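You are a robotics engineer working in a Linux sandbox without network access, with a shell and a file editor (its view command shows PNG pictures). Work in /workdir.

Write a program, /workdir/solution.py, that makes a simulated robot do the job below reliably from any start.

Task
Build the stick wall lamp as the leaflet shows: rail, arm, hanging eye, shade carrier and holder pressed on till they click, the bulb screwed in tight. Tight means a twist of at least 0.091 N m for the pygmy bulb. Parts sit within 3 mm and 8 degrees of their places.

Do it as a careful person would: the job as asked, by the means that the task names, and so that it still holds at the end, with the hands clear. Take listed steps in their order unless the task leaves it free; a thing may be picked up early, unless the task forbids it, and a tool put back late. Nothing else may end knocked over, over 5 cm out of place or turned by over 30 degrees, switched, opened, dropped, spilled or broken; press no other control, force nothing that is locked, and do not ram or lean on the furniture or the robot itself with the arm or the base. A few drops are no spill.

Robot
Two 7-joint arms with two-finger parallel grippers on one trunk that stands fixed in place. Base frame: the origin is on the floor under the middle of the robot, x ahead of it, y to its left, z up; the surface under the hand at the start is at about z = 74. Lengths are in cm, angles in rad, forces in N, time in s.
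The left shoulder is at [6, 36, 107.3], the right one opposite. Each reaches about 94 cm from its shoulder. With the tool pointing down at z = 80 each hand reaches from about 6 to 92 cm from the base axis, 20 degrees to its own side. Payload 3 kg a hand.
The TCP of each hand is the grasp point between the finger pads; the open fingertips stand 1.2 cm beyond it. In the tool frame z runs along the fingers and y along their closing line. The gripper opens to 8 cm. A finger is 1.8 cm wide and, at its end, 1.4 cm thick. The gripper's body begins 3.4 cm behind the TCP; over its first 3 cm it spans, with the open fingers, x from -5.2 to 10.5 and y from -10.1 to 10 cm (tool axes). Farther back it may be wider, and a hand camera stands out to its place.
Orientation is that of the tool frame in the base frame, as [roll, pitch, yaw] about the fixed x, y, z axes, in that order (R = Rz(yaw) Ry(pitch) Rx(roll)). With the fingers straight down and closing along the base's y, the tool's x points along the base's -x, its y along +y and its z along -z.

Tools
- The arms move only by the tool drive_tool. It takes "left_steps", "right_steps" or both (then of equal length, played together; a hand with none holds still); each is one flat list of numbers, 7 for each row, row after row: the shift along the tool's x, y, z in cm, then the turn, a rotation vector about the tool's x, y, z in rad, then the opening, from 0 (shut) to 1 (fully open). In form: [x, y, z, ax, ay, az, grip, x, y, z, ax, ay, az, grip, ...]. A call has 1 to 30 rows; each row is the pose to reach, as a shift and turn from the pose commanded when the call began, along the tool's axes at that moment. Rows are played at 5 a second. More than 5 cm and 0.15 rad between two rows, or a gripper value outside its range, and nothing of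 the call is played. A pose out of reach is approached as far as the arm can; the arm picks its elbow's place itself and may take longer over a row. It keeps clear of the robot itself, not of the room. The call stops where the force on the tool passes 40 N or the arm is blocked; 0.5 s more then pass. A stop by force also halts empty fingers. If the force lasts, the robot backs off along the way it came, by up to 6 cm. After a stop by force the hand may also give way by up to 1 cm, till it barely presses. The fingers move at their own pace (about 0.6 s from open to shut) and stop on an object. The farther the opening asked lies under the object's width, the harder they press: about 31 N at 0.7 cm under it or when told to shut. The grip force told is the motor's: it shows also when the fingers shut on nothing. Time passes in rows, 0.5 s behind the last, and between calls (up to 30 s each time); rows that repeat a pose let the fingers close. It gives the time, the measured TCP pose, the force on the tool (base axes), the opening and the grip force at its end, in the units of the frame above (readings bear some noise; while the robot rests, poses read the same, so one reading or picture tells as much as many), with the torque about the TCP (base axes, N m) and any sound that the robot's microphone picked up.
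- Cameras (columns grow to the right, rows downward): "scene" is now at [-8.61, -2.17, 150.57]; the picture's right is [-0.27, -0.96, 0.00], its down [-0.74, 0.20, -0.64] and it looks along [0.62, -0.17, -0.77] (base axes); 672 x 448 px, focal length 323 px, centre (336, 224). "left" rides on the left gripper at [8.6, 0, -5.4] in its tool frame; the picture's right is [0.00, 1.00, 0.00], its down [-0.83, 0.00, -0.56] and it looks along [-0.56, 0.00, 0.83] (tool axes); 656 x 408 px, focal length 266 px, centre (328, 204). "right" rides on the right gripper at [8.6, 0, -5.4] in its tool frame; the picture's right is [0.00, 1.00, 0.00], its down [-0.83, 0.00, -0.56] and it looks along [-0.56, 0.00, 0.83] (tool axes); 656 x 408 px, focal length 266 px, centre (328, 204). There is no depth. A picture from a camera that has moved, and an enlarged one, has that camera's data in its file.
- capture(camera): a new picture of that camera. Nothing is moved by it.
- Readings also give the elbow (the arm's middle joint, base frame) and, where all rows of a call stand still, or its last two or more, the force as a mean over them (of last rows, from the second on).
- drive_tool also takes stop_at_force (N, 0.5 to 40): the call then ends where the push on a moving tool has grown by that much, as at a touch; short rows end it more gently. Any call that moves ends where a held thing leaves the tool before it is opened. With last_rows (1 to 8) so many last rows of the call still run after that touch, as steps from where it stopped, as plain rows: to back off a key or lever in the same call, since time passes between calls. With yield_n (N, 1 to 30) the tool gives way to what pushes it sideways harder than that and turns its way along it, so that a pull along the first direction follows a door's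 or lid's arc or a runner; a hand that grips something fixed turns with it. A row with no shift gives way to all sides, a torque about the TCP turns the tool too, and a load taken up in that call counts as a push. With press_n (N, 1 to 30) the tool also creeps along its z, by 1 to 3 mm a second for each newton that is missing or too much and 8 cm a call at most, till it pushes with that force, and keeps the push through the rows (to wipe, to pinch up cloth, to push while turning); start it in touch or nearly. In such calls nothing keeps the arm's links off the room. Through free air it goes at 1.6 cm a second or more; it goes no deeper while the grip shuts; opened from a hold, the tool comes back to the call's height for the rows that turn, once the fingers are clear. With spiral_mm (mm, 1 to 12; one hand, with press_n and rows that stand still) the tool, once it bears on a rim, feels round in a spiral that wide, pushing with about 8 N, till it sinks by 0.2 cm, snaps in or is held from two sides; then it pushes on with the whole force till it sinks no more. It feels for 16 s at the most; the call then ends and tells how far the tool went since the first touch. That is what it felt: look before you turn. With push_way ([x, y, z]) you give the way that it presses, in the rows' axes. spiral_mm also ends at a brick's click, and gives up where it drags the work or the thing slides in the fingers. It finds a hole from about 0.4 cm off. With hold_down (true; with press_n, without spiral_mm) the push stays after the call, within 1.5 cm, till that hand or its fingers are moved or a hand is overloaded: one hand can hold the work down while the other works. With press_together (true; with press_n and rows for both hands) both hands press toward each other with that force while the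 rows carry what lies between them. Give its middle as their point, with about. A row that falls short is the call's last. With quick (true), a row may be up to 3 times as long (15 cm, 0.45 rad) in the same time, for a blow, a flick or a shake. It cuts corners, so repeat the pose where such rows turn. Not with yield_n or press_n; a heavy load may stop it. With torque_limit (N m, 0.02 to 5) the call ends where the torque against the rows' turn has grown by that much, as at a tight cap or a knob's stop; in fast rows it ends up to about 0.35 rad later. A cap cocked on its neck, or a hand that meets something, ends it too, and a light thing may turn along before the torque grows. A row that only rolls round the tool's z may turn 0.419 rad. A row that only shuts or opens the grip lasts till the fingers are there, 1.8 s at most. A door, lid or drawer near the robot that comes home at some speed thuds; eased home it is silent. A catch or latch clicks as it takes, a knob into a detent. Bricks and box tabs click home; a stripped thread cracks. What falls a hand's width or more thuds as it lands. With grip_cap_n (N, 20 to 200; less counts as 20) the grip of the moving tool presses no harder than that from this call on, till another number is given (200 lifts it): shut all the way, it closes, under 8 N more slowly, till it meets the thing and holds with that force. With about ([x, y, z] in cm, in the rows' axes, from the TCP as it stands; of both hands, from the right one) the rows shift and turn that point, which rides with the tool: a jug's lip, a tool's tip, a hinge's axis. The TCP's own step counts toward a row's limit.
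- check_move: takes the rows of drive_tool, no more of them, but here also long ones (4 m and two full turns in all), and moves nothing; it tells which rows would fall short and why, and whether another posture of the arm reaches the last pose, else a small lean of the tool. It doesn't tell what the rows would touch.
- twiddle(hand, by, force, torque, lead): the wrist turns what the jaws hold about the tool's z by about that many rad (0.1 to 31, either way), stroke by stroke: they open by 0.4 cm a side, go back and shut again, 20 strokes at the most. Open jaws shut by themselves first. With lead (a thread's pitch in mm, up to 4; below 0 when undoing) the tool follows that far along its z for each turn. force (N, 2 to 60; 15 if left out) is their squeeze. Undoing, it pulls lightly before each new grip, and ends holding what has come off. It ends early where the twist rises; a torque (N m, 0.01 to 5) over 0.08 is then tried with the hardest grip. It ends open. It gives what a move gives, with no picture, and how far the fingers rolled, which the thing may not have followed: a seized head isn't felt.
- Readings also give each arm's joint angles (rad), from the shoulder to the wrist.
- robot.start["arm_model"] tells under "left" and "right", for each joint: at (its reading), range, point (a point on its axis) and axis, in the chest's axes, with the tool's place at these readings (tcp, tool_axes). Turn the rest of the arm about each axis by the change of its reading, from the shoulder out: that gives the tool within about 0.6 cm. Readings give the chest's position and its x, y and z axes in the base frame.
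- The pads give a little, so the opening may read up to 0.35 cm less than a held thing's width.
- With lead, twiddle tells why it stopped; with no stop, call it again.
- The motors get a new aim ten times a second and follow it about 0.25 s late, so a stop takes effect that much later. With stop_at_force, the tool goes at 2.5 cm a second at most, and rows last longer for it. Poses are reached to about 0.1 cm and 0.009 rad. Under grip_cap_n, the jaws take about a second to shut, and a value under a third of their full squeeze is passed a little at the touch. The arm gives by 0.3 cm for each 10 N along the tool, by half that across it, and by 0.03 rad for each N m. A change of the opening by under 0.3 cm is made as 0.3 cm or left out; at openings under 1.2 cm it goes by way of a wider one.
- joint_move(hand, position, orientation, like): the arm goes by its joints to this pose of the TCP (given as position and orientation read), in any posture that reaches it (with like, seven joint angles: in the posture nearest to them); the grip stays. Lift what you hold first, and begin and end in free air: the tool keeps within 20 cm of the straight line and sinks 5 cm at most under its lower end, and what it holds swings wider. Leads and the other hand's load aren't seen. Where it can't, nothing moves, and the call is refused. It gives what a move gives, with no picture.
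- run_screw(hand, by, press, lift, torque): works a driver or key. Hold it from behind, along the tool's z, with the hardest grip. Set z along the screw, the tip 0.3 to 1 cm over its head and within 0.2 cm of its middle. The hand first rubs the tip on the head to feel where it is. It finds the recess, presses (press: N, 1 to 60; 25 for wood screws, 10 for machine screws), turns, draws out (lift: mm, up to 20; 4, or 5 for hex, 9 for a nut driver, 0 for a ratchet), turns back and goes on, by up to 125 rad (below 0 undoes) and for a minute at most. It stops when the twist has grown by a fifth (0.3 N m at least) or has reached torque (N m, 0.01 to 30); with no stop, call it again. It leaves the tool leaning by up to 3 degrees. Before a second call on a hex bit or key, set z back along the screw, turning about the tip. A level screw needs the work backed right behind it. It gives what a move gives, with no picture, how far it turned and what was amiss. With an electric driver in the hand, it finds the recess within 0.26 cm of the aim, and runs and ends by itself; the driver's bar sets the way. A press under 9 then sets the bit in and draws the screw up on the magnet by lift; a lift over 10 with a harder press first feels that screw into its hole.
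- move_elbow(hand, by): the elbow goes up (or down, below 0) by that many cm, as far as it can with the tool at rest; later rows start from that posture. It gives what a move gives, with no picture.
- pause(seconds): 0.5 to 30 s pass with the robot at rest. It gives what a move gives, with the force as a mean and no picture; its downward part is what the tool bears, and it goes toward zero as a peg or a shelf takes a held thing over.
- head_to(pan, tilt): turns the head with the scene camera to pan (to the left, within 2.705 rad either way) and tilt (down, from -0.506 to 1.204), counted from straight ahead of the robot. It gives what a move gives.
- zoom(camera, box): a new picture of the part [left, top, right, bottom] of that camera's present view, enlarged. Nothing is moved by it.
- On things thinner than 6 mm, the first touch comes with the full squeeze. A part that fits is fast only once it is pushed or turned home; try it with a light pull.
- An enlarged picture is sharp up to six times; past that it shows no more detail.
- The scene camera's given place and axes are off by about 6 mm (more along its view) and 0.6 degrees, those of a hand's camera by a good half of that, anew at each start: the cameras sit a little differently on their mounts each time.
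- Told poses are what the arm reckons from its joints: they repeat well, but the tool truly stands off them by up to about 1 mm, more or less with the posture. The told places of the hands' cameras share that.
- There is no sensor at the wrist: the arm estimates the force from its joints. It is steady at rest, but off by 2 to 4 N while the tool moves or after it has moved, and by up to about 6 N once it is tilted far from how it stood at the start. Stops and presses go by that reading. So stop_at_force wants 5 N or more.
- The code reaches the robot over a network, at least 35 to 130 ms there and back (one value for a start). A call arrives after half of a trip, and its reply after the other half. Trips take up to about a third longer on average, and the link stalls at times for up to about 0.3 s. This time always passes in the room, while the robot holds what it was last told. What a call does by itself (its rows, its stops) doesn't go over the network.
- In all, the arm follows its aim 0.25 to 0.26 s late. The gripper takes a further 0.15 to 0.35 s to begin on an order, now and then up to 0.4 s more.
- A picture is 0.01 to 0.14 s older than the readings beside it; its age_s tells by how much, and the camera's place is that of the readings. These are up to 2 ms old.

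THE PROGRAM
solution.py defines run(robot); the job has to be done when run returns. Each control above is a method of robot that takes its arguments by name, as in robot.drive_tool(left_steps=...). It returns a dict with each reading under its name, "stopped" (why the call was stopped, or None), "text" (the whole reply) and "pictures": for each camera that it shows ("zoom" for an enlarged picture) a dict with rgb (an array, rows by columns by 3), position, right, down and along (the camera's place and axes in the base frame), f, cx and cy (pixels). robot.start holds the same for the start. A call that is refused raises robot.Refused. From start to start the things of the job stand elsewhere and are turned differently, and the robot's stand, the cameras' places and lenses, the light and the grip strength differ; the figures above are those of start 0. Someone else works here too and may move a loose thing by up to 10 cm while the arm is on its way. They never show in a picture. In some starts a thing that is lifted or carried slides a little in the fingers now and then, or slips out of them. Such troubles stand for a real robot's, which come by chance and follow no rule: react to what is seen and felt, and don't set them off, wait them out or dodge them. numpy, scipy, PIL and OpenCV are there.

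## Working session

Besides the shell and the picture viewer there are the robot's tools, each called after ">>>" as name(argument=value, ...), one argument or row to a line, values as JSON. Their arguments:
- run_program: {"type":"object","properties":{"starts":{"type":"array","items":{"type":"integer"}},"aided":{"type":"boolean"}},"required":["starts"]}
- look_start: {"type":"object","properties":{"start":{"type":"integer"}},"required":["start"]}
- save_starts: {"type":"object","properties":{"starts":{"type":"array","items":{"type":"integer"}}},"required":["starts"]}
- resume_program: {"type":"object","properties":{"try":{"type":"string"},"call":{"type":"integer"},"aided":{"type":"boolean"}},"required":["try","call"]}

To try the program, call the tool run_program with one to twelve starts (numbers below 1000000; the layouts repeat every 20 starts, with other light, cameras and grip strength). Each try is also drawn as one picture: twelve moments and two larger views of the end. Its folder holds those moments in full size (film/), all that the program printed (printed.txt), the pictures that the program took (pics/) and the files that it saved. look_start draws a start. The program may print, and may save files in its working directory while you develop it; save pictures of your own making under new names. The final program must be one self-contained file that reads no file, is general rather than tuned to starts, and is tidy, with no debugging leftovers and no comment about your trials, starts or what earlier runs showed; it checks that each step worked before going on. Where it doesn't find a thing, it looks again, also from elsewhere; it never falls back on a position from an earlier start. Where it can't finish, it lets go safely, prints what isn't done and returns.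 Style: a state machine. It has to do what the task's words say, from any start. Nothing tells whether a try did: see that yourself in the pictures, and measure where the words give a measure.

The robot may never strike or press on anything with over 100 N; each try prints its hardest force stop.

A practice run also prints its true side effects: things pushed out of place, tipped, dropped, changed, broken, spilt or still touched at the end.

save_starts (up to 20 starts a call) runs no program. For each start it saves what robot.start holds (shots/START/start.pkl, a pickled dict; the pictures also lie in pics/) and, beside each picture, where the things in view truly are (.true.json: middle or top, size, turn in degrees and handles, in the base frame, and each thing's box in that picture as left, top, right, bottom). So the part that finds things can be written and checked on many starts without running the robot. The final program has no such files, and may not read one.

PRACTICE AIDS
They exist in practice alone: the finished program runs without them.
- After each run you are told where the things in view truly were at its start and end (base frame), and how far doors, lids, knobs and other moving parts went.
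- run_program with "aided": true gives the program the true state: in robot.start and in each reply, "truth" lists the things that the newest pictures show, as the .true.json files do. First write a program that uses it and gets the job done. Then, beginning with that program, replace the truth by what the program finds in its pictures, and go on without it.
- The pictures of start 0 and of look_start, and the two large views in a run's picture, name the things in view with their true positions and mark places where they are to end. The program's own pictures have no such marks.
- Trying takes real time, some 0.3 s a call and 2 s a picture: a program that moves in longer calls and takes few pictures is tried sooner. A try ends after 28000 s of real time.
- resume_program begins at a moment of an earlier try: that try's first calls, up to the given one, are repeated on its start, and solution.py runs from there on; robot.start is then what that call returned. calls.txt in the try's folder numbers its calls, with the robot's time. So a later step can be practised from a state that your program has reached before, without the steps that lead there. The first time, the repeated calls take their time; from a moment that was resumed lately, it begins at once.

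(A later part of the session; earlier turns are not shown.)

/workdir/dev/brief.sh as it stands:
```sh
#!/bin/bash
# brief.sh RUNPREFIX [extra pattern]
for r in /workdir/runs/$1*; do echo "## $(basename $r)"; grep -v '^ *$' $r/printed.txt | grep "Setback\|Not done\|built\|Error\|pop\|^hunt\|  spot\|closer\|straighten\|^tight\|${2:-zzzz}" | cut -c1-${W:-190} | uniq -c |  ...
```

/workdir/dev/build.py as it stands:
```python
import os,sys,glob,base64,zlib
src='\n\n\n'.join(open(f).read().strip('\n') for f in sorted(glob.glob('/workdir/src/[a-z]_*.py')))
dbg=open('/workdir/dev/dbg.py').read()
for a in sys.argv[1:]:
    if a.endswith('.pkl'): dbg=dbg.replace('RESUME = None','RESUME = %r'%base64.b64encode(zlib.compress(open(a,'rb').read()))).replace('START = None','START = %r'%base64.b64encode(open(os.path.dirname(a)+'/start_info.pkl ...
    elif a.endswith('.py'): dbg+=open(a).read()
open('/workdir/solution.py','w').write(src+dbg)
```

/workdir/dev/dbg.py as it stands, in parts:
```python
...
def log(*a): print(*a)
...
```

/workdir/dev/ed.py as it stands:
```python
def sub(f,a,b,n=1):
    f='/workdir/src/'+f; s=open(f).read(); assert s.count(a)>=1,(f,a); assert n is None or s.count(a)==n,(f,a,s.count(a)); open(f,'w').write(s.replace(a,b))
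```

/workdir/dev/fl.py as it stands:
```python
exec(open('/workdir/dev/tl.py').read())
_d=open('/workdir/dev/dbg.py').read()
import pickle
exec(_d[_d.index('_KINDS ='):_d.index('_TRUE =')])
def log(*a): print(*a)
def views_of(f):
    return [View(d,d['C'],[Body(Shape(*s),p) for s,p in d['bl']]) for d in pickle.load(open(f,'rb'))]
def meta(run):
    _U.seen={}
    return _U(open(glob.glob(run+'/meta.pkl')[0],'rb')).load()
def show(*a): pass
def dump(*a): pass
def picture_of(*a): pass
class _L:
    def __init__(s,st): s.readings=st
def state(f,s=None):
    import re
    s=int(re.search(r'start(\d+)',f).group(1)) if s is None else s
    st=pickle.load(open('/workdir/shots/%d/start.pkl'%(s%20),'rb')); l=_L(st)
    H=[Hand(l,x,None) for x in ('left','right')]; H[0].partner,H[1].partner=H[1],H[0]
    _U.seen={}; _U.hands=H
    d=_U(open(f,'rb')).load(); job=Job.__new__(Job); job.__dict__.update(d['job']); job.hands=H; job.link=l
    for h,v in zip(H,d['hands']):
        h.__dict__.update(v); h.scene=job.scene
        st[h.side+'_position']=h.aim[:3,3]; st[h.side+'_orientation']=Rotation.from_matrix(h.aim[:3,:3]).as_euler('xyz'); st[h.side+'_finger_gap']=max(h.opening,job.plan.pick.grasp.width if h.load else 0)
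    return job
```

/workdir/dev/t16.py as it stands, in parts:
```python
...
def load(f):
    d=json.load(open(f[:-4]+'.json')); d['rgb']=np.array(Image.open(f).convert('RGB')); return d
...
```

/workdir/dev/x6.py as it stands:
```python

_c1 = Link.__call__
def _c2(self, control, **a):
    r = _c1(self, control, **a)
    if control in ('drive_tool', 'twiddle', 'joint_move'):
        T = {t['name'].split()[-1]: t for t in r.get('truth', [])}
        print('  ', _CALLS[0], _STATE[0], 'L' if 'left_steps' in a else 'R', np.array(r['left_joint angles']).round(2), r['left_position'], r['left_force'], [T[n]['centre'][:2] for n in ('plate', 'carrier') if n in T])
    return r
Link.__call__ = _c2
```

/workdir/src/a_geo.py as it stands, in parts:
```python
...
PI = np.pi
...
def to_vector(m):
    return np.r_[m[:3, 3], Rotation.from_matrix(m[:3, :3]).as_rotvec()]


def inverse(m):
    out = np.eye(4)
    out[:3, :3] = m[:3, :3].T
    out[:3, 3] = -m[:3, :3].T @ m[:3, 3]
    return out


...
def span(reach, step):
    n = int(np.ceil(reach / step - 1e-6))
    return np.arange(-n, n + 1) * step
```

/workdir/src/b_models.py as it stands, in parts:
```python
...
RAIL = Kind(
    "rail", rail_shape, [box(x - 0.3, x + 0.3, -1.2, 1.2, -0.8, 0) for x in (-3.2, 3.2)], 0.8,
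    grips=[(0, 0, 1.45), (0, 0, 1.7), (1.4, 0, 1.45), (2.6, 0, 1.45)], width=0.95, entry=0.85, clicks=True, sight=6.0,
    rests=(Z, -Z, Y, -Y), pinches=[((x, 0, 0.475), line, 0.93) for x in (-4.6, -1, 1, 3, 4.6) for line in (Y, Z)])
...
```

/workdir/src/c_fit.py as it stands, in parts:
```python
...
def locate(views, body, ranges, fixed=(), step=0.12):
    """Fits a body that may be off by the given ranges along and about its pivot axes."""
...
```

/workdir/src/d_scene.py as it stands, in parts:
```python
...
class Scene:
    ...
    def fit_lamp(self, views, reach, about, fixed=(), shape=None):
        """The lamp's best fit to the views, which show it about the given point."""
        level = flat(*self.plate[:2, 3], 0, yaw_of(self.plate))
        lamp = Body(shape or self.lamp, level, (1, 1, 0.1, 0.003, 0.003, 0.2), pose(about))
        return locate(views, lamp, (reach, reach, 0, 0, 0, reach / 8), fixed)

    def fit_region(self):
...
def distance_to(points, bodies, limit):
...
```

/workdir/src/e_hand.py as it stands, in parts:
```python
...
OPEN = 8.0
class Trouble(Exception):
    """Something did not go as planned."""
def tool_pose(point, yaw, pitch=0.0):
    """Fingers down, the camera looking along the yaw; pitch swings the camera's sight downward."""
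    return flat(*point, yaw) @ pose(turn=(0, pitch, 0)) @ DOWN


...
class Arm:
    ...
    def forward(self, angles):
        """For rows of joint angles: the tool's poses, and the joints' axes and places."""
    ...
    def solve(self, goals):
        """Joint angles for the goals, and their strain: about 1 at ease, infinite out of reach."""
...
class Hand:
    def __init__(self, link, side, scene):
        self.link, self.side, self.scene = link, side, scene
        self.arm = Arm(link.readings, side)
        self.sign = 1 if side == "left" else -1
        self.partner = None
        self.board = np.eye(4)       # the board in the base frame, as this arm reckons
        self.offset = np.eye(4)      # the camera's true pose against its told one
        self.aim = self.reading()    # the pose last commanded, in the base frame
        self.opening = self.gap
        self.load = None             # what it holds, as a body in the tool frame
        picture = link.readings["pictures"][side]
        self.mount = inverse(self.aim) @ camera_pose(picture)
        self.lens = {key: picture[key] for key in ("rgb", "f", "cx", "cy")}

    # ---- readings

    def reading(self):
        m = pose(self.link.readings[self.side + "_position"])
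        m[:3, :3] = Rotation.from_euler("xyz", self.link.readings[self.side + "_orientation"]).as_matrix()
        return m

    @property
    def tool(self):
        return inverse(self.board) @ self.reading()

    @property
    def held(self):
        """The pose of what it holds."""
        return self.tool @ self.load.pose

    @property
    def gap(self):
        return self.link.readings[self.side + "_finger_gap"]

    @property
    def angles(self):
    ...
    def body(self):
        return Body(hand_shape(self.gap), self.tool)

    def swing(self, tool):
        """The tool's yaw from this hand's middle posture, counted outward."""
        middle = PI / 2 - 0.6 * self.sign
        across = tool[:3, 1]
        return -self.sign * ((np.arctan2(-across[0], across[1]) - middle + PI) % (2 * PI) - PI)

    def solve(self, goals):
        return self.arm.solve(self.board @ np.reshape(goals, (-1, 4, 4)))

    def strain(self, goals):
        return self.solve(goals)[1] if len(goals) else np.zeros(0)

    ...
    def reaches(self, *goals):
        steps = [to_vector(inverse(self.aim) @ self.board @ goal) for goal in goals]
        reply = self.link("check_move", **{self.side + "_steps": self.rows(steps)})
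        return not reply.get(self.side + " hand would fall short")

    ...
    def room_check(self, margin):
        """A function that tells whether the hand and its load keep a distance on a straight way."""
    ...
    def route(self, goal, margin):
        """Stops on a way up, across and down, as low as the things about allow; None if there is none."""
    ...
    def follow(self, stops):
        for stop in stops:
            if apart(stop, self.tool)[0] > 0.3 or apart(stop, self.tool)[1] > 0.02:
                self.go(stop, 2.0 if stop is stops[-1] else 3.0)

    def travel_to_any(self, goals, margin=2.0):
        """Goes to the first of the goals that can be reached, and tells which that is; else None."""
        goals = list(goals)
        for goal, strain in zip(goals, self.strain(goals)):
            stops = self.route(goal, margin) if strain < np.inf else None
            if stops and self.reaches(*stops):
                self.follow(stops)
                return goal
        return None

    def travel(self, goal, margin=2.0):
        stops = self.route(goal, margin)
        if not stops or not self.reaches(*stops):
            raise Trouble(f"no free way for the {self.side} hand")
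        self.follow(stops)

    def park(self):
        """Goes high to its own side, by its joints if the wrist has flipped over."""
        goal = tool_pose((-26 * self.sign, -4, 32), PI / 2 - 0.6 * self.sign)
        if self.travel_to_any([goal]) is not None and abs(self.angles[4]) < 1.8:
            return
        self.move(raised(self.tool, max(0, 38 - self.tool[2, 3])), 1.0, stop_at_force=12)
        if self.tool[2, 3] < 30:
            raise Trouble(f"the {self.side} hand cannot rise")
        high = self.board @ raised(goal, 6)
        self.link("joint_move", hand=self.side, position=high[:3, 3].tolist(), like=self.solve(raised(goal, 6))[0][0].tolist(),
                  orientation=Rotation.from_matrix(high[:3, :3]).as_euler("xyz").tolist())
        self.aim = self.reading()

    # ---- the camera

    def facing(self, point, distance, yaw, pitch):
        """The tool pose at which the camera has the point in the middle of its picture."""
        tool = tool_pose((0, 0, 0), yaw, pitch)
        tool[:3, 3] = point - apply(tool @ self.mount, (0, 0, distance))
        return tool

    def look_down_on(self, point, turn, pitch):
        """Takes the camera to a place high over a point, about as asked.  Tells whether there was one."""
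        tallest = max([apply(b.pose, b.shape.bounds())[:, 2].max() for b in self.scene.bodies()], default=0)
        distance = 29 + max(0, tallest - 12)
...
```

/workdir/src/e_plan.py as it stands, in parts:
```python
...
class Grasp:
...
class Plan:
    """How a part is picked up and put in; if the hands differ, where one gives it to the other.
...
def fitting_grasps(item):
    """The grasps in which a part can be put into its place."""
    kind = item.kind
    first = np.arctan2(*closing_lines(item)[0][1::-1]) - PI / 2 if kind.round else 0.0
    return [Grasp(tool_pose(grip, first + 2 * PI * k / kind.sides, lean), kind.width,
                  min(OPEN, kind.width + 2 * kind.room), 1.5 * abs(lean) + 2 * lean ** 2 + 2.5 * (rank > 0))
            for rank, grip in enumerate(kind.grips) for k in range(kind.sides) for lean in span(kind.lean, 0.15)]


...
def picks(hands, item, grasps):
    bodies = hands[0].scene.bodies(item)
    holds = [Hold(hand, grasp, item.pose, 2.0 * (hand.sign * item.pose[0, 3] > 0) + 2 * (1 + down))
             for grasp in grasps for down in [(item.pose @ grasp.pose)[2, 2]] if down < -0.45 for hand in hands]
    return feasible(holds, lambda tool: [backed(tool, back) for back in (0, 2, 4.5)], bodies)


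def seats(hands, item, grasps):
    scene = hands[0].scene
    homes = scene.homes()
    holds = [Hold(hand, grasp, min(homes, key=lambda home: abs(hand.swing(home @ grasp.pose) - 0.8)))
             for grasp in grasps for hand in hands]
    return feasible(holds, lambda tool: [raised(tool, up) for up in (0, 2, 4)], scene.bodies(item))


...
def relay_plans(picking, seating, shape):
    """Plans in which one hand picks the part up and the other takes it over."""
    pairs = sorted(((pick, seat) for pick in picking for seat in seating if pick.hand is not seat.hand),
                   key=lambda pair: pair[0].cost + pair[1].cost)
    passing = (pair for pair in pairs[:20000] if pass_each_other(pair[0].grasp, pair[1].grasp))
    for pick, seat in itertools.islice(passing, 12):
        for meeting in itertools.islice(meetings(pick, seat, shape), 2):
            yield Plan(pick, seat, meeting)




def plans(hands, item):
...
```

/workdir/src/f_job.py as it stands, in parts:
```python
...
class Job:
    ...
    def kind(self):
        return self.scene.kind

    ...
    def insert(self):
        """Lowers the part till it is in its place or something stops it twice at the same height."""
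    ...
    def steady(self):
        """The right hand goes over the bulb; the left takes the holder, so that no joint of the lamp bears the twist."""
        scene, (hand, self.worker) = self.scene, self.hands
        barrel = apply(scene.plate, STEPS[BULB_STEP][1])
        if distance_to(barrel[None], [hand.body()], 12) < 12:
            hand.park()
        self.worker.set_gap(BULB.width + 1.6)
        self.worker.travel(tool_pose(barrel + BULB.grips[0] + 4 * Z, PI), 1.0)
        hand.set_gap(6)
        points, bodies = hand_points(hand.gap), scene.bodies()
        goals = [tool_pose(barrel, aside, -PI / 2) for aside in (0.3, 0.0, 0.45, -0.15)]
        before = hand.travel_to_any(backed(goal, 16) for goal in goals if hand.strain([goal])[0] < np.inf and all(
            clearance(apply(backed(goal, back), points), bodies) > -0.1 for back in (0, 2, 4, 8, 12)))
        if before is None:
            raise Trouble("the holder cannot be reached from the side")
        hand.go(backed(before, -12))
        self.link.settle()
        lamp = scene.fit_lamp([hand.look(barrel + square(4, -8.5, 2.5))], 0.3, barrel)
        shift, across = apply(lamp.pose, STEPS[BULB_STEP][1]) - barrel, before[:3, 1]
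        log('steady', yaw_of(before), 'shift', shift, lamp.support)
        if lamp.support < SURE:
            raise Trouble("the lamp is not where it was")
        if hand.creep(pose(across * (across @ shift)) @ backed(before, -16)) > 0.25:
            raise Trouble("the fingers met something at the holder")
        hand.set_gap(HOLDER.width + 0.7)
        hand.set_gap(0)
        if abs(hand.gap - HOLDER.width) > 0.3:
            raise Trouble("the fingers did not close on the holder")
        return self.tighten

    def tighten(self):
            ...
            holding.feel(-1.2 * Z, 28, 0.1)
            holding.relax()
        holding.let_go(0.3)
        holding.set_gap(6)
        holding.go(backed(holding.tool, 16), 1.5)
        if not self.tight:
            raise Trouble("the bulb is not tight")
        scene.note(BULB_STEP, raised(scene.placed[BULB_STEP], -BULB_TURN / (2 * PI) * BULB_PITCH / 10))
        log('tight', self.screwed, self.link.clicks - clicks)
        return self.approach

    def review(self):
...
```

```bash
cd /workdir && dev/brief.sh 033 && cat $(ls -d runs/* | tail -1)/printed.txt | cut -c1-200 | head -80
```

```text
## 033_start14
 1 tight 9.442 0
 1 Setback: the braces cannot be reached
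 1 straighten [-6.033  0.073  4.789 -2.45   0.004 -1.961]
 1 The lamp is built.
## 033_start15
 1 tight 9.181000000000001 0
 1 straighten [-6.091  0.051  4.847  2.458  0.001  1.954]
 1 The lamp is built.
## 033_start16
 1 tight 9.704 0
 1 Setback: the shade slipped out of the right hand
 1 hunt shade [14.47   4.054  3.499] [[24.0, 6.0, 0.0], [28.4, 10.8, 0.0], [21.6, 12.0, 0.0], [17.2, 26.4, -1.9], [24.0, -0.4, 0.0], [17.6, 6.8, 0.0]]
 1   spot [24.  6.  0.] 4 (array([24.232,  5.258,  0.038,  0.002,  0.001, -1.178]), '0.59/737')
 1   closer [24.222  5.243  0.039  0.001  0.001 -1.179] 0.58/1446
 1 Setback: the shade slipped out of the right hand
 1 hunt shade [11.837  3.914  3.591] [[13.6, 5.2, 0.0], [13.6, 11.6, 0.0], [19.2, 8.4, 0.0], [16.8, 26.4, -1.9], [13.2, -1.2, 0.0], [8.0, 8.4, 0.0]]
 1   spot [13.6  5.2  0. ] 4 (array([11.981,  3.85 ,  0.407,  0.088,  0.13 ,  1.163]), '0.54/747')
 1   closer [12.003  3.839  0.428  0.201  0.038  2.728] 0.58/1503
 1 The lamp is built.
## 033_start17
 1 tight 8.762 0
 1 Setback: the shade slipped out of the right hand
 1 hunt shade [29.504  5.485  3.543] [[32.8, 9.2, 0.0], [26.4, 9.6, 0.0], [35.2, 3.2, 0.0], [34.0, 15.2, -1.9], [16.4, 27.2, -1.9], [38.8, 10.4, -1.9]]
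 1   spot [32.8  9.2  0. ] 4 (array([29.472,  5.544, -0.   , -0.   ,  0.   , -1.573]), '0.65/736')
 1   closer [29.466  5.528  0.002 -0.     0.001 -0.003] 0.66/1445
 1 Setback: the braces cannot be reached
 1 straighten [-5.985 -0.014  4.888 -2.454 -0.002 -1.959]
 1 The lamp is built.
## 033_start18
 1 tight 9.442 0
 1 Setback: the left hand cannot rise
 8 Setback: the board's grid was not made out
 1 Setback: the left hand cannot rise
 1 Not done: the last check of the braces
## 033_start19
 1    heard pop 71 drive_tool
 1    heard pop 82 drive_tool
 1 tight 9.181000000000001 0
 1 Setback: the shade and the lamp were not both made out
 8 Setback: the board's grid was not made out
 1 Not done: shade
   339 steady R [-1.38  0.46  1.84  2.72 -0.02 -0.07 -0.66] [48.89, 9.35, 100.44] [-2.1, -0.4, -2.0] [[56.5, -7.0], [56.5, -2.9]]
   341 steady R [-1.38  0.46  1.84  2.72 -0.02 -0.07 -0.66] [48.89, 9.35, 100.44] [-1.9, -0.4, -2.0] [[56.5, -7.0], [56.5, -2.9]]
   342 steady L [-1.38  0.46  1.84  2.73 -0.02 -0.09 -0.66] [48.87, 9.35, 100.43] [-1.4, -0.7, -1.0] [[56.5, -7.0], [56.5, -2.9]]
   344 steady L [-1.36  1.7   1.3   2.66 -0.57 -0.05 -1.3 ] [51.7, 12.34, 100.47] [1.0, 1.9, -3.9] [[56.5, -7.0], [56.5, -2.9]]
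   345 steady L [-1.36  1.73  1.3   2.6   0.43  0.   -2.31] [51.64, 12.34, 91.69] [0.6, 3.4, -3.3] [[56.5, -7.0], [56.5, -2.9]]
   346 steady L [-0.91  1.72  1.47  2.17  1.6   0.   -3.35] [55.21, 0.94, 91.6] [1.8, 1.9, -5.0] [[56.5, -7.0], [56.5, -2.9]]
steady -2.8415926535897933 shift [-0.052  0.092 -0.091] 0.6617141584798791
   349 steady L [-0.73  1.39  1.33  2.08  1.8   0.3  -3.32] [56.5, -2.89, 91.68] [0.5, 3.7, -2.6] [[56.5, -7.0], [56.5, -2.9]]
   350 steady L [-0.73  1.39  1.33  2.08  1.8   0.3  -3.32] [56.5, -2.89, 91.67] [0.4, 3.7, -2.6] [[56.5, -7.0], [56.5, -2.9]]
   351 steady L [-0.73  1.39  1.33  2.08  1.8   0.3  -3.32] [56.5, -2.89, 91.68] [0.7, 3.7, -2.5] [[56.5, -7.0], [56.5, -2.9]]
axis [ 0.027 -0.056  0.067] 0.565222494471631
   354 tighten R [-0.73  1.39  1.33  2.08  1.8   0.3  -3.32] [56.5, -2.89, 91.67] [0.7, 3.7, -2.3] [[56.5, -7.0], [56.5, -2.9]]
   355 tighten R [-0.73  1.39  1.33  2.08  1.8   0.3  -3.32] [56.5, -2.89, 91.67] [0.7, 3.6, -2.3] [[56.5, -7.0], [56.5, -2.9]]
   356 tighten R [-0.73  1.39  1.33  2.08  1.8   0.3  -3.32] [56.53, -2.87, 91.68] [3.5, 3.5, -2.1] [[56.5, -7.0], [56.5, -2.9]]
   CHANGE call 357 pygmy bulb [56.4, -2.9, 94.3] 133.0 0 was [56.4, -2.9, 94.7] -47.0 1
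   stopped the twist at the wrist rose to the torque asked for
   357 tighten R [-0.73  1.39  1.33  2.08  1.8   0.3  -3.31] [56.48, -2.91, 91.69] [-0.4, 2.8, -4.2] [[56.4, -6.9], [56.5, -2.9]]
twiddle the twist at the wrist rose to the torque asked for 9.163 7 [-4.084  1.973 19.772] [-0.4, 2.8, -4.2] [1.6, -1.0, 0.8]
   stopped the twist at the wrist rose to the torque asked for
   358 tighten R [-0.73  1.39  1.33  2.08  1.8   0.3  -3.31] [56.48, -2.9, 91.69] [0.7, 2.3, -4.5] [[56.4, -6.9], [56.5, -2.9]]
twiddle the twist at the wrist rose to the torque asked for 0.035 2 [-4.074  1.993 19.792] [0.7, 2.3, -4.5] [2.4, -1.9, 0.9]
   359 tighten R [-0.73  1.39  1.33  2.08  1.8   0.3  -3.31] [56.48, -2.9, 91.69] [0.6, 2.2, -4.5] [[56.4, -6.9], [56.5, -2.9]]
   360 tighten R [-0.73  1.39  1.33  2.08  1.8   0.3  -3.31] [56.48, -2.9, 91.69] [0.4, 2.4, -4.5] [[56.4, -6.9], [56.5, -2.9]]
   361 tighten L [-0.73  1.38  1.33  2.08  1.8   0.3  -3.31] [56.49, -2.89, 91.69] [0.6, 2.4, -4.0] [[56.4, -6.9], [56.5, -2.9]]
   CHANGE call 362 triangle brace [54.6, -0.9, 79.7] -89.0 8 was [57.7, -0.9, 79.7] -90.0 0
   CHANGE call 362 hanging eye [56.1, 4.1, 77.1] -89.0 0 was [56.6, 4.1, 77.1] -90.0 0
   362 tighten L [-0.73  1.38  1.33  2.08  1.8   0.3  -3.31] [56.49, -2.89, 91.69] [0.6, 2.4, -4.3] [[56.3, -6.9], [56.2, -3.0]]
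   363 tighten L [-0.73  1.38  1.33  2.08  1.8   0.3  -3.31] [56.49, -2.89, 91.69] [0.6, 2.2, -4.5] [[56.3, -6.9], [56.2, -2.9]]
   364 tighten L [-1.21  1.23  1.32  2.47  1.44  0.42 -3.  ] [51.73, 12.36, 91.67] [1.6, 2.3, -3.7] [[56.3, -6.9], [56.2, -2.9]]
tight 9.198 0
===== shade 533.8
   367 approach L [-1.28  1.17  1.48  2.51  1.49  0.38 -2.9 ] [51.73, 12.35, 97.71] [0.7, 3.1, -5.7] [[56.3, -6.9], [56.2, -2.9]]
   368 approach L [-0.95  0.56  1.63  2.31  2.21 -0.25 -2.83] [48.91, 9.26, 97.81] [-1.1, 1.5, -2.6] [[56.3, -6.9], [56.2, -2.9]]
   369 approach R [-0.95  0.56  1.63  2.31  2.21 -0.25 -2.83] [48.92, 9.26, 97.81] [-1.0, 1.5, -2.7] [[56.3, -6.9], [56.2, -2.9]]
   371 approach R [-0.95  0.56  1.63  2.31  2.21 -0.25 -2.83] [48.92, 9.25, 97.81] [-1.2, 1.2, -2.8] [[56.3, -6.9], [56.2, -2.9]]
   372 approach R [-0.95  0.56  1.63  2.31  2.21 -0.25 -2.83] [48.92, 9.26, 97.81] [-0.7, 1.1, -3.4] [[56.3, -6.9], [56.2, -2.9]]
plan right c0.2 lean 0.00 sw 0.99 w 5.60 at [0.  0.  9.6] -> right c0.1 lean 0.01 sw 0.97 w 5.60 at [0.  0.  9.6] 
sight [-0.019  0.003  0.026  0.     0.    -0.019] 0.71/192
   375 pick R [-0.95  0.56  1.63  2.31  2.21 -0.25 -2.83] [48.92, 9.25, 97.8] [-0.9, 0.5, -3.6] [[56.3, -6.9], [56.2, -2.9]]
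   376 pick R [-0.95  0.56  1.63  2.31  2.21 -0.25 -2.83] [48.93, 9.25, 97.8] [-1.0, 0.7, -3.6] [[56.3, -6.9], [56.2, -2.9]]
at [ 0.018 -0.028  0.012  0.    -0.001 -0.001] False 8.399999999999997
   377 pick R [-0.95  0.56  1.63  2.31  2.21 -0.25 -2.83] [48.92, 9.26, 97.81] [-1.1, 0.7, -3.5] [[56.3, -6.9], [56.2, -2.9]]
gap 5.62 for 5.6
   378 pick R [-0.95  0.56  1.63  2.31  2.21 -0.25 -2.83] [48.92, 9.25, 97.8] [-1.0, 0.7, -3.7] [[56.3, -6.9], [56.2, -2.9]]
   381 carry R [-0.95  0.56  1.63  2.31  2.21 -0.25 -2.83] [48.92, 9.27, 97.8] [-1.2, 0.8, -3.5] [[56.3, -6.9], [56.2, -2.9]]
   383 carry R [-0.95  0.56  1.63  2.31  2.21 -0.25 -2.83] [48.92, 9.25, 97.8] [-1.5, 0.0, -3.2] [[56.3, -6.9], [56.2, -2.9]]
   384 carry R [-0.95  0.56  1.63  2.31  2.21 -0.25 -2.83] [48.92, 9.28, 97.8] [-0.6, 0.0, -2.7] [[56.3, -6.9], [56.2, -2.9]]
measure: slid [-0.044 -0.001 -0.053 -0.005  0.006  0.004] sup 0.70/224 lamp [-0.032  1.764  0.032 -0.    -0.     0.002] sup 0.59/163
off [-0.231  0.137 10.326  0.002 -0.006 -0.006]
   388 align R [-0.95  0.56  1.63  2.31  2.21 -0.25 -2.83] [48.92, 9.26, 97.8] [-0.7, 0.0, -2.6] [[56.3, -6.9], [56.2, -2.9]]
   389 align R [-0.95  0.56  1.63  2.31  2.21 -0.25 -2.83] [48.91, 9.26, 97.81] [-0.8, 0.1, -2.5] [[56.3, -6.9], [56.2, -2.9]]
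measure: slid [ 0.023  0.014  0.011 -0.001 -0.005 -0.006] sup 0.83/185 lamp [ 0.003  1.763  0.067 -0.001 -0.002  0.002] sup 0.72/113
off [ 0.049 -0.036  1.898 -0.003 -0.001  0.   ]
   393 align R [-0.95  0.56  1.63  2.31  2.21 -0.25 -2.83] [48.92, 9.26, 97.81] [-0.7, 0.0, -2.5] [[56.3, -6.9], [56.2, -2.9]]
   394 insert R [-0.95  0.56  1.63  2.31  2.21 -0.25 -2.83] [48.91, 9.26, 97.81] [-0.5, -0.1, -2.4] [[56.3, -6.9], [56.2, -2.9]]
in [-0.017  0.006  0.018 -0.003 -0.001  0.   ] [0.3, -0.7, 6.2] 5
   395 release R [-0.95  0.56  1.63  2.31  2.21 -0.25 -2.83] [48.92, 9.25, 97.81] [-0.6, 0.1, -2.3] [[56.3, -6.9], [56.2, -2.9]]
   396 release R [-0.95  0.56  1.63  2.31  2.21 -0.25 -2.83] [48.92, 9.25, 97.8] [-0.7, 0.0, -2.4] [[56.3, -6.9], [56.2, -2.9]]
inspect (array([ 0.015,  0.023, -0.001,  0.001,  0.008, -0.003]), '0.81/201') lamp [-0.015  1.76   0.004] 0.68
   401 review L [-0.69  0.63  1.45  2.09  2.34 -0.58 -2.99] [49.7, 9.47, 97.79] [0.6, 0.6, -2.0] [[56.3, -6.9], [56.2, -2.9]]
   402 review L [-0.54  0.61  1.24  2.17  2.2  -0.4  -2.85] [49.7, 9.42, 90.62] [-0.7, 0.9, -0.1] [[56.3, -6.9], [56.2, -2.9]]
inspect (array([-0.029, -0.005, -0.035, -0.003,  0.001,  0.001]), '0.82/32') (array([-0.054,  0.027,  0.026,  0.13 ,  0.002,  0.005]), '0.81/36') lamp [-0.141  1.827  0.011] 0.72
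   406 straighten L [-0.53  0.6   1.24  2.17  2.21 -0.39 -2.84] [49.69, 9.41, 90.63] [0.7, 0.9, 0.1] [[56.3, -6.9], [56.2, -2.9]]
   check row 3, 4 (row 3: joint 5, 6 at its end (1 is at the shoulder); short by 1.5 cm and 0.646 rad; another posture of the arm reaches the last pose)
Setback: the braces cannot be reached
   409 recover R [-0.53  0.6   1.24  2.17  2.21 -0.39 -2.84] [49.69, 9.41, 90.63] [0.8, 0.9, 0.1] [[56.3, -6.9], [56.2, -2.9]]
   412 search R [-0.53  0.6   1.24  2.17  2.21 -0.39 -2.84] [49.69, 9.41, 90.63] [0.8, 0.9, 0.0] [[56.3, -6.9], [56.2, -2.9]]
   413 search R [-0.53  0.6   1.24  2.17  2.21 -0.39 -2.84] [49.68, 9.4, 90.63] [0.2, 0.4, -1.6] [[56.3, -6.9], [56.2, -2.9]]
   check row 1, 2, 3 (row 1: joint 5, 6 at its end (1 is at the shoulder); short by 2.6 cm and 0.017 rad; another posture of the arm reaches the last pose)
   check row 2, 3 (row 2: joint 5, 6 at its end (1 is at the shoulder); short by 11.1 cm and 0.716 rad; another posture of the arm reaches the last pose)
   check row 2, 3 (row 2: joint 5, 6 at its end (1 is at the shoulder); short by 11.1 cm and 0.716 rad; another posture of the arm reaches the last pose)
   check row 1, 2, 3 (row 1: joint 5, 6 at its end (1 is at the shoulder); short by 5.0 cm and 0.017 rad; another posture of the arm reaches the last pose)
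   check row 1, 2, 3 (row 1: joint 5, 6 at its end (1 is at the shoulder); short by 5.0 cm and 0.017 rad; another posture of the arm reaches the last pose)
   check row 1, 2, 3, 4 (row 1: joint 5, 6 at its end (1 is at the shoulder); short by 4.9 cm and 0.0 rad; another posture of the arm reaches the last pose)
   check row 1, 2, 3, 4 (row 1: joint 5, 6 at its end (1 is at the shoulder); short by 2.1 cm and 0.0 rad; another posture of the arm reaches the last pose)
   check row 1, 2, 3, 4 (row 1: joint 5, 6 at its end (1 is at the shoulder); short by 2.1 cm and 0.0 rad; another posture of the arm reaches the last pose)
   check row 3, 4 (row 3: joint 5, 6 at its end (1 is at the shoulder); short by 3.6 cm and 0.733 rad; another posture of the arm reaches the last pose)
   check row 3, 4 (row 3: joint 5, 6 at its end (1 is at the shoulder); short by 3.2 cm and 0.524 rad; another posture of the arm reaches the last pose)
   check row 1, 2, 3, 4 (row 1: joint 5, 6 at its end (1 is at the shoulder); short by 5.9 cm and 0.0 rad; another posture of the arm reaches the last pose)
   check row 1, 2, 3, 4 (row 1: joint 5, 6 at its end (1 is at the shoulder); short by 5.9 cm and 0.0 rad; another posture of the arm reaches the last pose)
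```

View /workdir/start0/pics/000_left.png

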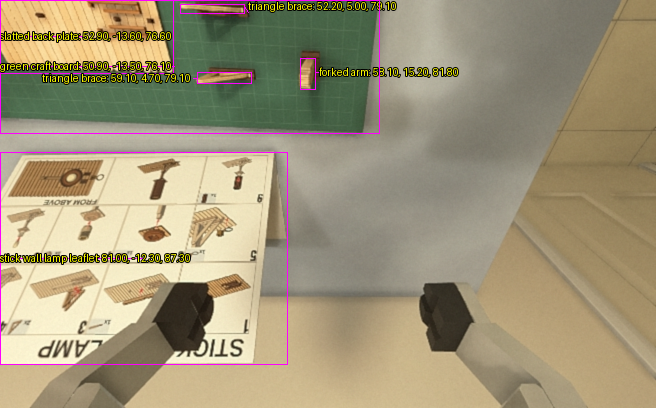

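```bash
cd /workdir && python3 -c "
import pickle,numpy as np
s=pickle.load(open('shots/0/start.pkl','rb'))
m=s['arm_model']['left']
for k in m: print(k,np.round(m[k],2).tolist())
m=s['arm_model']['right']
print(np.round(m['range'],2).tolist())
"; cat dev/tl.py; ls runs/033_start19 runs/033_start19/film | head -150 | tr '\n' ' '
```

```text
at [0.22, 0.11, 0.11, 1.85, -0.01, 1.19, 0.34]
range [[-2.86, 2.86], [-1.73, 1.73], [-2.86, 2.86], [0.1, 3.04], [-2.86, 2.86], [-0.58, 3.12], [-3.65, 2.08]]
point [[6.0, 36.0, 0.0], [6.0, 36.0, 0.0], [9.26, 35.28, 31.42], [17.01, 32.61, 30.56], [53.58, 19.98, 23.77], [53.58, 19.98, 23.77], [61.88, 17.09, 13.06]]
axis [[0.0, 0.0, -1.0], [0.22, 0.98, 0.0], [-0.1, 0.02, -0.99], [0.32, 0.95, -0.01], [-0.88, 0.3, 0.38], [0.33, 0.94, 0.0], [0.0, -0.0, 1.0]]
import sys,pickle,glob,time
for f in sorted(glob.glob('/workdir/src/[a-z]_*.py')): exec(compile(open(f).read(),f,'exec'))
np.set_printoptions(precision=3,suppress=True,linewidth=170)
def row(ims):
    H=max(i.shape[0] for i in ims)
    return np.hstack([np.pad(i,((0,H-i.shape[0]),(0,4),(0,0))) for i in ims])
def put(ims,name,cols=None):
    if cols: ims=[row(ims[i:i+cols]) for i in range(0,len(ims),cols)]
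    W=max(i.shape[1] for i in ims)
    cv2.imwrite('/workdir/v/'+name,np.vstack([np.pad(i,((0,4),(0,W-i.shape[1]),(0,0))) for i in ims])[...,::-1])
def overlay(view,bodies,fixed=(),k=1.0,crop=False):
    im=cv2.resize(view.rgb.astype(np.uint8),None,fx=k,fy=k,interpolation=cv2.INTER_CUBIC); A=[]
    for b in bodies:
        P,px,n,sc,L=visible_edges(view,b,[o for o in (*bodies,*fixed) if o is not b])
        if not len(P): continue
        off,cl=nearest_edges(view,px,n,max(1.5,0.06*np.median(sc))); A.append(px*k)
        for p,o,c,s in zip(px,off,cl,sc):
            col=(0,0,255) if c>.3 and abs(o/s)<.025 else (255,0,0) if c>.3 else (255,0,255)
            cv2.circle(im,tuple(int(x) for x in (p*k-.5)*16),16,col,-1,cv2.LINE_AA,4)
    if crop and A:
        A=np.vstack(A); lo=np.maximum(A.min(0)-20,0).astype(int); hi=(A.max(0)+20).astype(int); im=im[lo[1]:hi[1],lo[0]:hi[0]]
    return np.ascontiguousarray(im[::-1,::-1])
runs/033_start19: calls.txt film film.png o01_rail.jpg o02_rail.jpg o03_rail.jpg o04_rail.jpg o05_inspect.jpg o06_brace.jpg o07_brace.jpg o08_inspect.jpg o09_inspect.jpg o10_brace.jpg o11_brace.jpg o12_inspect.jpg o13_inspect.jpg o14_arm.jpg o15_arm.jpg o16_inspect.jpg o17_hanging_eye.jpg o18_hanging_eye.jpg o19_inspect.jpg o20_shade_carrier.jpg o21_shade_carrier.jpg o22_inspect.jpg o23_holder.jpg o24_holder.jpg o25_holder.jpg o26_inspect.jpg o27_bulb.jpg o28_bulb.jpg o29_inspect.jpg o30_shade.jpg o31_shade.jpg pics printed.txt solution.py st_000_0_survey.pkl st_043_0_approach.pkl st_053_0_pick.pkl st_057_0_carry.pkl st_062_0_align.pkl st_066_0_insert.pkl st_067_0_press.pkl st_071_0_align.pkl st_076_0_insert.pkl st_077_0_press.pkl st_082_0_align.pkl st_087_0_insert.pkl st_088_0_press.pkl st_093_0_release.pkl st_098_1_approach.pkl st_108_1_pick.pkl st_112_1_carry.pkl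 st_116_1_align.pkl st_120_1_insert.pkl st_121_1_release.pkl st_126_2_review.pkl st_132_2_approach.pkl st_141_2_pick.pkl st_145_2_carry.pkl st_149_2_align.pkl st_153_2_insert.pkl st_154_2_release.pkl st_159_3_review.pkl st_165_3_approach.pkl st_175_3_pick.pkl st_179_3_carry.pkl st_183_3_align.pkl st_187_3_insert.pkl st_189_3_press.pkl st_192_3_release.pkl st_197_4_approach.pkl st_209_4_pick.pkl st_213_4_carry.pkl st_219_4_align.pkl st_223_4_insert.pkl st_224_4_press.pkl st_227_4_release.pkl st_232_5_approach.pkl st_242_5_pick.pkl st_246_5_carry.pkl st_252_5_align.pkl st_256_5_insert.pkl st_260_5_press.pkl st_263_5_release.pkl st_268_6_approach.pkl st_278_6_pick.pkl st_282_6_carry.pkl st_289_6_align.pkl st_293_6_align.pkl st_297_6_insert.pkl st_300_6_press.pkl st_302_6_release.pkl st_307_7_approach.pkl st_319_7_pick.pkl st_323_7_carry.pkl st_328_7_align.pkl st_332_7_insert.pkl st_333_7_release.pkl st_338_8_steady.pkl st_351_8_tighten.pkl st_364_8_approach.pkl st_374_8_pick.pkl st_378_8_carry.pkl st_384_8_align.pkl st_387_8_recover.pkl st_388_8_search.pkl st_417_8_recover.pkl st_418_8_search.pkl st_444_8_recover.pkl st_445_8_search.pkl st_471_8_recover.pkl st_472_8_search.pkl st_498_8_recover.pkl st_499_8_search.pkl st_525_8_recover.pkl st_526_8_search.pkl st_552_8_recover.pkl st_553_8_search.pkl st_579_8_recover.pkl st_580_8_search.pkl st_606_8_give_up.pkl st_606_8_set_down.pkl start_info.pkl  runs/033_start19/film: 00_0s.png 01_30s.png 02_68s.png 03_105s.png 04_150s.png 05_208s.png 06_257s.png 07_355s.png 08_538s.png 09_594s.png 10_606s.png 11_650s.png Traceback (most recent call last):
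  File "<string>", line 5, in <module>
    for k in m: print(k,np.round(m[k],2).tolist())
                        ~~~~~~~~^^^^^^^^
    return _wrapfunc(a, 'round', decimals=decimals, out=out)
    return _wrapit(obj, method, *args, **kwds)
    result = getattr(arr, method)(*args, **kwds)
numpy._core._exceptions._UFuncOutputCastingError: Cannot cast ufunc 'multiply' output from dtype('float64') to dtype('bool') with casting rule 'same_kind'
```

```bash
cd /workdir && for r in runs/02[6-9]* runs/033*; do n=$(grep -c "heard.*pop" $r/printed.txt); p=$(grep -m1 '^plan' $r/printed.txt | cut -c1-150); echo "$r pops $n $p"; done; sed -n '/===== rail/,/===== brace/p' runs/033_start19/printed.txt | cut -c1-200
```

```text
runs/026_start1 pops 0 
runs/026_start2 pops 0 
runs/026_start3 pops 0 
runs/026_start4 pops 0 
runs/026_start5 pops 0 
runs/026_start6 pops 0 
runs/027_start1 pops 0 
runs/027_start10 pops 0 
runs/027_start11 pops 0 
runs/027_start12 pops 0 
runs/027_start13 pops 1 
runs/027_start2 pops 0 
runs/027_start3 pops 0 
runs/027_start4 pops 0 
runs/027_start6 pops 0 
runs/027_start7 pops 0 
runs/027_start8 pops 0 
runs/027_start9 pops 0 
runs/028_start21 pops 0 
runs/028_start22 pops 0 
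runs/028_start23 pops 0 
runs/028_start24 pops 0 
runs/028_start25 pops 0 
runs/028_start26 pops 0 
runs/029_start14 pops 0 plan left c1.5 lean 0.30 sw 0.97 w 0.95 at [0.  0.  1.4] -> left c0.8 lean 0.30 sw 0.97 w 0.95 at [0.  0.  1.4] 
runs/029_start15 pops 1 plan left c1.1 lean 0.30 sw 0.97 w 0.95 at [0.  0.  1.4] -> left c0.8 lean 0.30 sw 0.97 w 0.95 at [0.  0.  1.4] 
runs/033_start14 pops 0 plan left c1.5 lean 0.30 sw 0.97 w 0.95 at [0.  0.  1.4] -> left c0.8 lean 0.30 sw 0.97 w 0.95 at [0.  0.  1.4] 
runs/033_start15 pops 0 plan left c1.1 lean 0.30 sw 0.97 w 0.95 at [0.  0.  1.4] -> left c0.8 lean 0.30 sw 0.97 w 0.95 at [0.  0.  1.4] 
runs/033_start16 pops 0 plan left c1.5 lean 0.30 sw 0.97 w 0.95 at [0.  0.  1.4] -> left c0.8 lean 0.30 sw 0.97 w 0.95 at [0.  0.  1.4] 
runs/033_start17 pops 0 plan left c1.5 lean 0.30 sw 0.97 w 0.95 at [0.  0.  1.4] -> left c0.9 lean 0.30 sw 0.97 w 0.95 at [0.  0.  1.4] 
runs/033_start18 pops 0 plan left c1.5 lean 0.30 sw 0.97 w 0.95 at [0.  0.  1.4] -> left c0.9 lean 0.30 sw 0.97 w 0.95 at [0.  0.  1.4] 
runs/033_start19 pops 2 plan left c1.2 lean 0.30 sw 0.97 w 0.95 at [0.  0.  1.4] -> left c0.8 lean 0.30 sw 0.97 w 0.95 at [0.  0.  1.4] 
===== rail 52.2
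plan left c1.2 lean 0.30 sw 0.97 w 0.95 at [0.  0.  1.4] -> left c0.8 lean 0.30 sw 0.97 w 0.95 at [0.  0.  1.4] 
sight [-0.025  0.03   0.007  0.     0.     0.002] 0.86/34
at [ 0.04   0.002  0.08  -0.001 -0.004 -0.   ] False 0.03171762292084035
gap 0.94 for 0.95
measure: slid [-0.038 -0.059 -0.019 -0.    -0.003 -0.   ] sup 0.79/32 lamp [-0.001  2.012  0.009  0.001 -0.001 -0.   ] sup 0.74/108
off [ 0.027 -0.038  1.822 -0.006 -0.    -0.001]
in [ 0.027  0.067  0.131 -0.001 -0.002 -0.   ] [-3.3, -0.3, 4.7] 0
press False [ 0.027  0.08   0.121  0.001 -0.002  0.   ] [-5.0, -0.5, 14.6] 0
press False [ 0.039  0.1    0.111  0.001 -0.003  0.   ] [-7.1, 1.1, 20.6] 0
   heard snap 70 drive_tool
press False [-0.001  0.085  0.031  0.004 -0.003 -0.001] [-6.3, 2.0, 23.3] 1
   heard pop 71 drive_tool
measure: slid [-0.012 -0.033  0.034  0.     0.006  0.   ] sup 0.79/32 lamp [-0.074  2.108  0.005 -0.    -0.001 -0.001] sup 0.77/91
off [0.008 0.016 0.107 0.006 0.002 0.   ]
in [ 0.048  0.104  0.117  0.005  0.002 -0.   ] [-0.5, 0.0, -0.5] 0
press False [ 0.061  0.066  0.097  0.006 -0.    -0.002] [-1.0, -0.9, 9.0] 0
press False [ 0.061  0.088  0.087  0.008 -0.    -0.001] [-2.9, 0.0, 14.7] 0
press False [ 0.061  0.113  0.086  0.012 -0.001 -0.   ] [-1.9, 0.0, 18.1] 0
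   heard snap 81 drive_tool
press False [ 0.041  0.065 -0.014  0.013 -0.001 -0.001] [-1.4, 0.1, 21.6] 1
   heard pop 82 drive_tool
measure: slid [-0.024  0.006 -0.015 -0.    -0.001 -0.001] sup 0.80/32 lamp [-0.08   2.098  0.003 -0.    -0.001 -0.001] sup 0.78/91
off [ 0.034 -0.009  0.109  0.006  0.    -0.   ]
in [0.024 0.016 0.119 0.002 0.    0.001] [-1.5, 1.3, -0.9] 0
press False [ 0.057  0.012  0.1   -0.    -0.002  0.002] [-3.3, 0.8, 8.7] 0
press False [ 0.056  0.022  0.09  -0.    -0.002 -0.   ] [-4.8, 2.0, 12.8] 0
press False [ 0.056  0.032  0.08  -0.    -0.002 -0.   ] [-6.3, 2.9, 16.7] 0
   heard snap 92 drive_tool
press False [ 0.046  0.007 -0.01   0.003 -0.002 -0.001] [-5.8, 1.7, 21.6] 1
inspect (array([ 0.007,  0.002,  0.002,  0.008,  0.002, -0.001]), '0.82/54') lamp [-0.094  2.047 -0.   ] 0.74
===== brace 136.7
```

```bash
cd /workdir && cat > dev/t26.py <<'E'
exec(open('/workdir/dev/fl.py').read())
job=state('/workdir/runs/033_start19/st_043_0_approach.pkl'); scene=job.scene
item=[i for i in scene.items if i.kind is RAIL][0]
print(to_vector(item.pose),to_vector(scene.plate))
f=fitting_grasps(item)
for name,hs in (('pick',picks(job.hands,item,f)),('seat',seats(job.hands,item,f))):
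    print(name)
    for h in hs[:14]: print('  ',h.hand.side,'%.2f'%h.cost,to_vector(h.grasp.pose),'sw %.2f'%h.hand.swing(h.tool), 'strain %.2f'%h.hand.strain([h.tool])[0])
for i in scene.items: print(i.kind.name,to_vector(i.pose))
E
python3 dev/t26.py
```

```text
[-20.502  -8.501   0.812   0.      0.     -0.002] [ 0.     2.002  0.016  0.     0.    -0.   ]
pick
   left 1.20 [0.    0.    1.45  0.    2.842 0.   ] sw 0.97 strain 1.40
   left 1.76 [0.    0.    1.45  0.    2.692 0.   ] sw 0.97 strain 1.47
   left 1.97 [ 0.     0.     1.45   3.106 -0.     0.469] sw -2.17 strain 1.62
   left 2.44 [ 0.     0.     1.45   3.062 -0.     0.701] sw -2.17 strain 1.39
   left 2.49 [0.    0.    1.45  0.    2.992 0.   ] sw 0.97 strain 1.12
   right 2.94 [ 0.     0.     1.45   3.106 -0.     0.469] sw 0.97 strain 0.54
   left 3.47 [ 0.     0.     1.45   3.133 -0.     0.235] sw -2.17 strain 2.03
   right 3.54 [ 0.     0.     1.45   3.062 -0.     0.701] sw 0.97 strain 0.72
   left 3.68 [0.    0.    1.7   0.    2.842 0.   ] sw 0.97 strain 1.40
   left 3.94 [0.    0.    1.45  0.    3.142 0.   ] sw 0.97 strain 0.87
   left 4.26 [0.    0.    1.7   0.    2.692 0.   ] sw 0.97 strain 1.46
   right 4.28 [ 0.     0.     1.45   3.133 -0.     0.235] sw 0.97 strain 0.43
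   left 4.45 [ 0.     0.     1.7    3.106 -0.     0.469] sw -2.17 strain 1.63
   left 4.55 [0.    0.    1.7   0.    2.992 0.   ] sw 0.97 strain 1.12
seat
   left 0.13 [0.    0.    1.45  0.    3.142 0.   ] sw 0.97 strain 0.28
   right 0.16 [ 0.     0.     1.45  -3.142  0.     0.   ] sw 0.97 strain 0.38
   left 0.41 [ 0.     0.     1.45  -0.    -2.992 -0.   ] sw 0.97 strain 0.31
   left 0.41 [0.    0.    1.45  0.    2.992 0.   ] sw 0.97 strain 0.33
   right 0.42 [ 0.     0.     1.45   3.133 -0.     0.235] sw 0.97 strain 0.34
   right 0.45 [ 0.     0.     1.45  -3.133  0.     0.235] sw 0.97 strain 0.45
   right 0.78 [ 0.     0.     1.45   3.106 -0.     0.469] sw 0.97 strain 0.35
   left 0.79 [ 0.     0.     1.45  -0.    -2.842 -0.   ] sw 0.97 strain 0.40
   left 0.80 [0.    0.    1.45  0.    2.842 0.   ] sw 0.97 strain 0.42
   right 0.84 [ 0.     0.     1.45  -3.106  0.     0.469] sw 0.97 strain 0.57
   right 1.24 [ 0.     0.     1.45   3.062 -0.     0.701] sw 0.97 strain 0.38
   left 1.29 [ 0.     0.     1.45  -0.    -2.692 -0.   ] sw 0.97 strain 0.55
   right 1.53 [0.    0.    1.45  0.    3.142 0.   ] sw -2.17 strain 2.61
   right 1.62 [ 0.     0.     1.45  -0.    -2.992 -0.   ] sw -2.17 strain 2.02
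brace [-18.497   0.486   0.04    0.      0.      0.001]
shade carrier [19.005 -7.502  0.01   0.     0.    -0.   ]
holder [18.999  4.487  0.121  0.     0.    -0.002]
bulb [29.507 -7.509  0.005  0.     0.     1.86 ]
rail [-20.502  -8.501   0.812   0.      0.     -0.002]
brace [-18.501   7.49    0.027   0.      0.     -0.003]
hanging eye [-30.009  -4.493   0.009   0.      0.     -0.044]
arm [-28.999   5.997  -0.012  -0.     -0.     -3.138]
shade [29.504  5.51  -0.017  0.     0.    -0.766]
```

```bash
cd /workdir && cat > /tmp/e.py <<'E'
import sys; sys.path.insert(0,'/workdir/dev')
from ed import sub
s=open('/workdir/src/e_hand.py').read()
a=s.index('    def travel_to_any('); b=s.index('    # ---- the camera')
s=s[:a]+'''    def travel_to_any(self, goals, margin=2.0):
        """Goes to the first of the goals that can be reached, and tells which that is; else None."""
        goals = list(goals)
        roll, bend = self.angles[4:6]
        for goal in goals if abs(roll) < PI / 2 or bend > 0.1 else ():
            stops = self.route(goal, margin) if len(goals) == 1 or self.strain([goal])[0] < np.inf else None
            if stops and self.reaches(*stops):
                self.follow(stops)
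                return goal
        if goals and self.cramped:
            self.unwind()
            return self.travel_to_any(goals, margin)
        return None

    def travel(self, goal, margin=2.0):
        if self.travel_to_any([goal], margin) is None:
            raise Trouble(f"no free way for the {self.side} hand")

    def park(self):
        """Goes high to its own side, in an easy posture."""
        if self.travel_to_any([self.parking]) is None or self.cramped:
            self.unwind()

    def unwind(self):
        """Goes to its parking place by its joints, which frees a wrist that has flipped over or is at its end."""
        start, end = self.angles, self.solve(self.parking)[0][0]
        free, shares = self.room_check(2.5), np.linspace(0, 1, 5)[:, None]
        for spread, detour in zip(np.linspace(0, 0.6, 300), np.random.default_rng(0).normal(size=(300, 7))):
            way = start + shares * (end - start) + np.sqrt(4 * shares * (1 - shares)) * spread * detour
            way = way.clip(self.arm.low, self.arm.high)
            tools = self.arm.forward(way)[0]
            stops = [self.tool, *(inverse(self.board) @ tools[1:])]
            if free(*stops[:2]) and all(free(a, b, 2.5) for a, b in zip(stops[1:], stops[2:])):
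                break
        else:
            raise Trouble(f"the {self.side} hand is shut in")
        log('unwind', self.side, start, spread)
        for angles, tool in zip(way[1:], tools[1:]):
            reply = self.link("joint_move", hand=self.side, position=tool[:3, 3].tolist(), like=angles.tolist(),
                              orientation=Rotation.from_matrix(tool[:3, :3]).as_euler("xyz").tolist())
            self.aim = self.reading()
            if reply["stopped"]:
                break
        if self.cramped:
            raise Trouble(f"the {self.side} wrist did not come free")

'''+s[b:]
open('/workdir/src/e_hand.py','w').write(s)
sub('e_hand.py','''    @property
    def push(self):''','''    @property
    def cramped(self):
        """Whether the wrist is rolled far over or nearly straight."""
        return abs(self.angles[4]) > 1.4 or self.angles[5] < 0.3

    @property
    def push(self):''')
sub('e_hand.py','''        self.partner = None
''','''        self.partner = None
        self.parking = tool_pose((-26 * self.sign, -4, 32), PI / 2 - 0.6 * self.sign)
''')
sub('e_plan.py','''    return [Grasp(tool_pose(grip, first + 2 * PI * k / kind.sides, lean), kind.width,
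                  min(OPEN, kind.width + 2 * kind.room), 1.5 * abs(lean) + 2 * lean ** 2 + 2.5 * (rank > 0))
            for rank, grip in enumerate(kind.grips) for k in range(kind.sides) for lean in span(kind.lean, 0.15)]
''','''    grasps = []
    for (rank, (x, y, z)), k, lean in itertools.product(enumerate(kind.grips), range(kind.sides), span(kind.lean, 0.15)):
        lowest = 0.25 + 0.92 * abs(np.sin(lean)) + 1.2 * np.cos(lean)       # the fingertips stay over the part's foot
        tool = tool_pose((x, y, max(z, lowest)), first + 2 * PI * k / kind.sides, lean)
        cost = 1.5 * abs(lean) + 2 * lean ** 2 + 2.5 * (rank > 0)
        grasps.append(Grasp(tool, kind.width, min(OPEN, kind.width + 2 * kind.room), cost))
    return grasps
''')
sub('e_plan.py','''            yield Plan(pick, seat, meeting)



''','''            yield Plan(pick, seat, meeting)

''')
sub('d_scene.py','''        """The lamp's best fit to the views, which show it about the given point."""''','''        """The lamp's best fit to the views, which show it about the given point, and farther off if need be."""''')
sub('d_scene.py','''        return locate(views, lamp, (reach, reach, 0, 0, 0, reach / 8), fixed)
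''','''        best = locate(views, lamp, (reach, reach, 0, 0, 0, reach / 8), fixed)
        if best.support < 0.5:
            best = max(best, locate(views, lamp, (1.5, 1.5, 0, 0, 0, 0.15), fixed), key=lambda fit: fit.evidence)
        return best
''')
sub('f_job.py','''        if distance_to(barrel[None], [hand.body()], 12) < 12:
            hand.park()
''','''        hand.park()
''')
sub('f_job.py','(0.3, 0.0, 0.45, -0.15)','(0.0, 0.3, -0.15, 0.45)')
sub('f_job.py','''        log('tight', self.screwed, self.link.clicks - clicks)
''','''        log('tight', self.screwed, self.link.clicks - clicks)
        holding.park()
''')
E
python3 /tmp/e.py && python3 dev/build.py runs/033_start19/st_338_8_steady.pkl dev/x6.py && grep -n "^33[6-9]\|^ *33[6-9]" runs/033_start19/calls.txt | cut -c1-150
```

```text
336:336 430.4 s pause
337:337 430.6 s zoom
338:338 430.7 s zoom
339:339 432.8 s drive_tool
```

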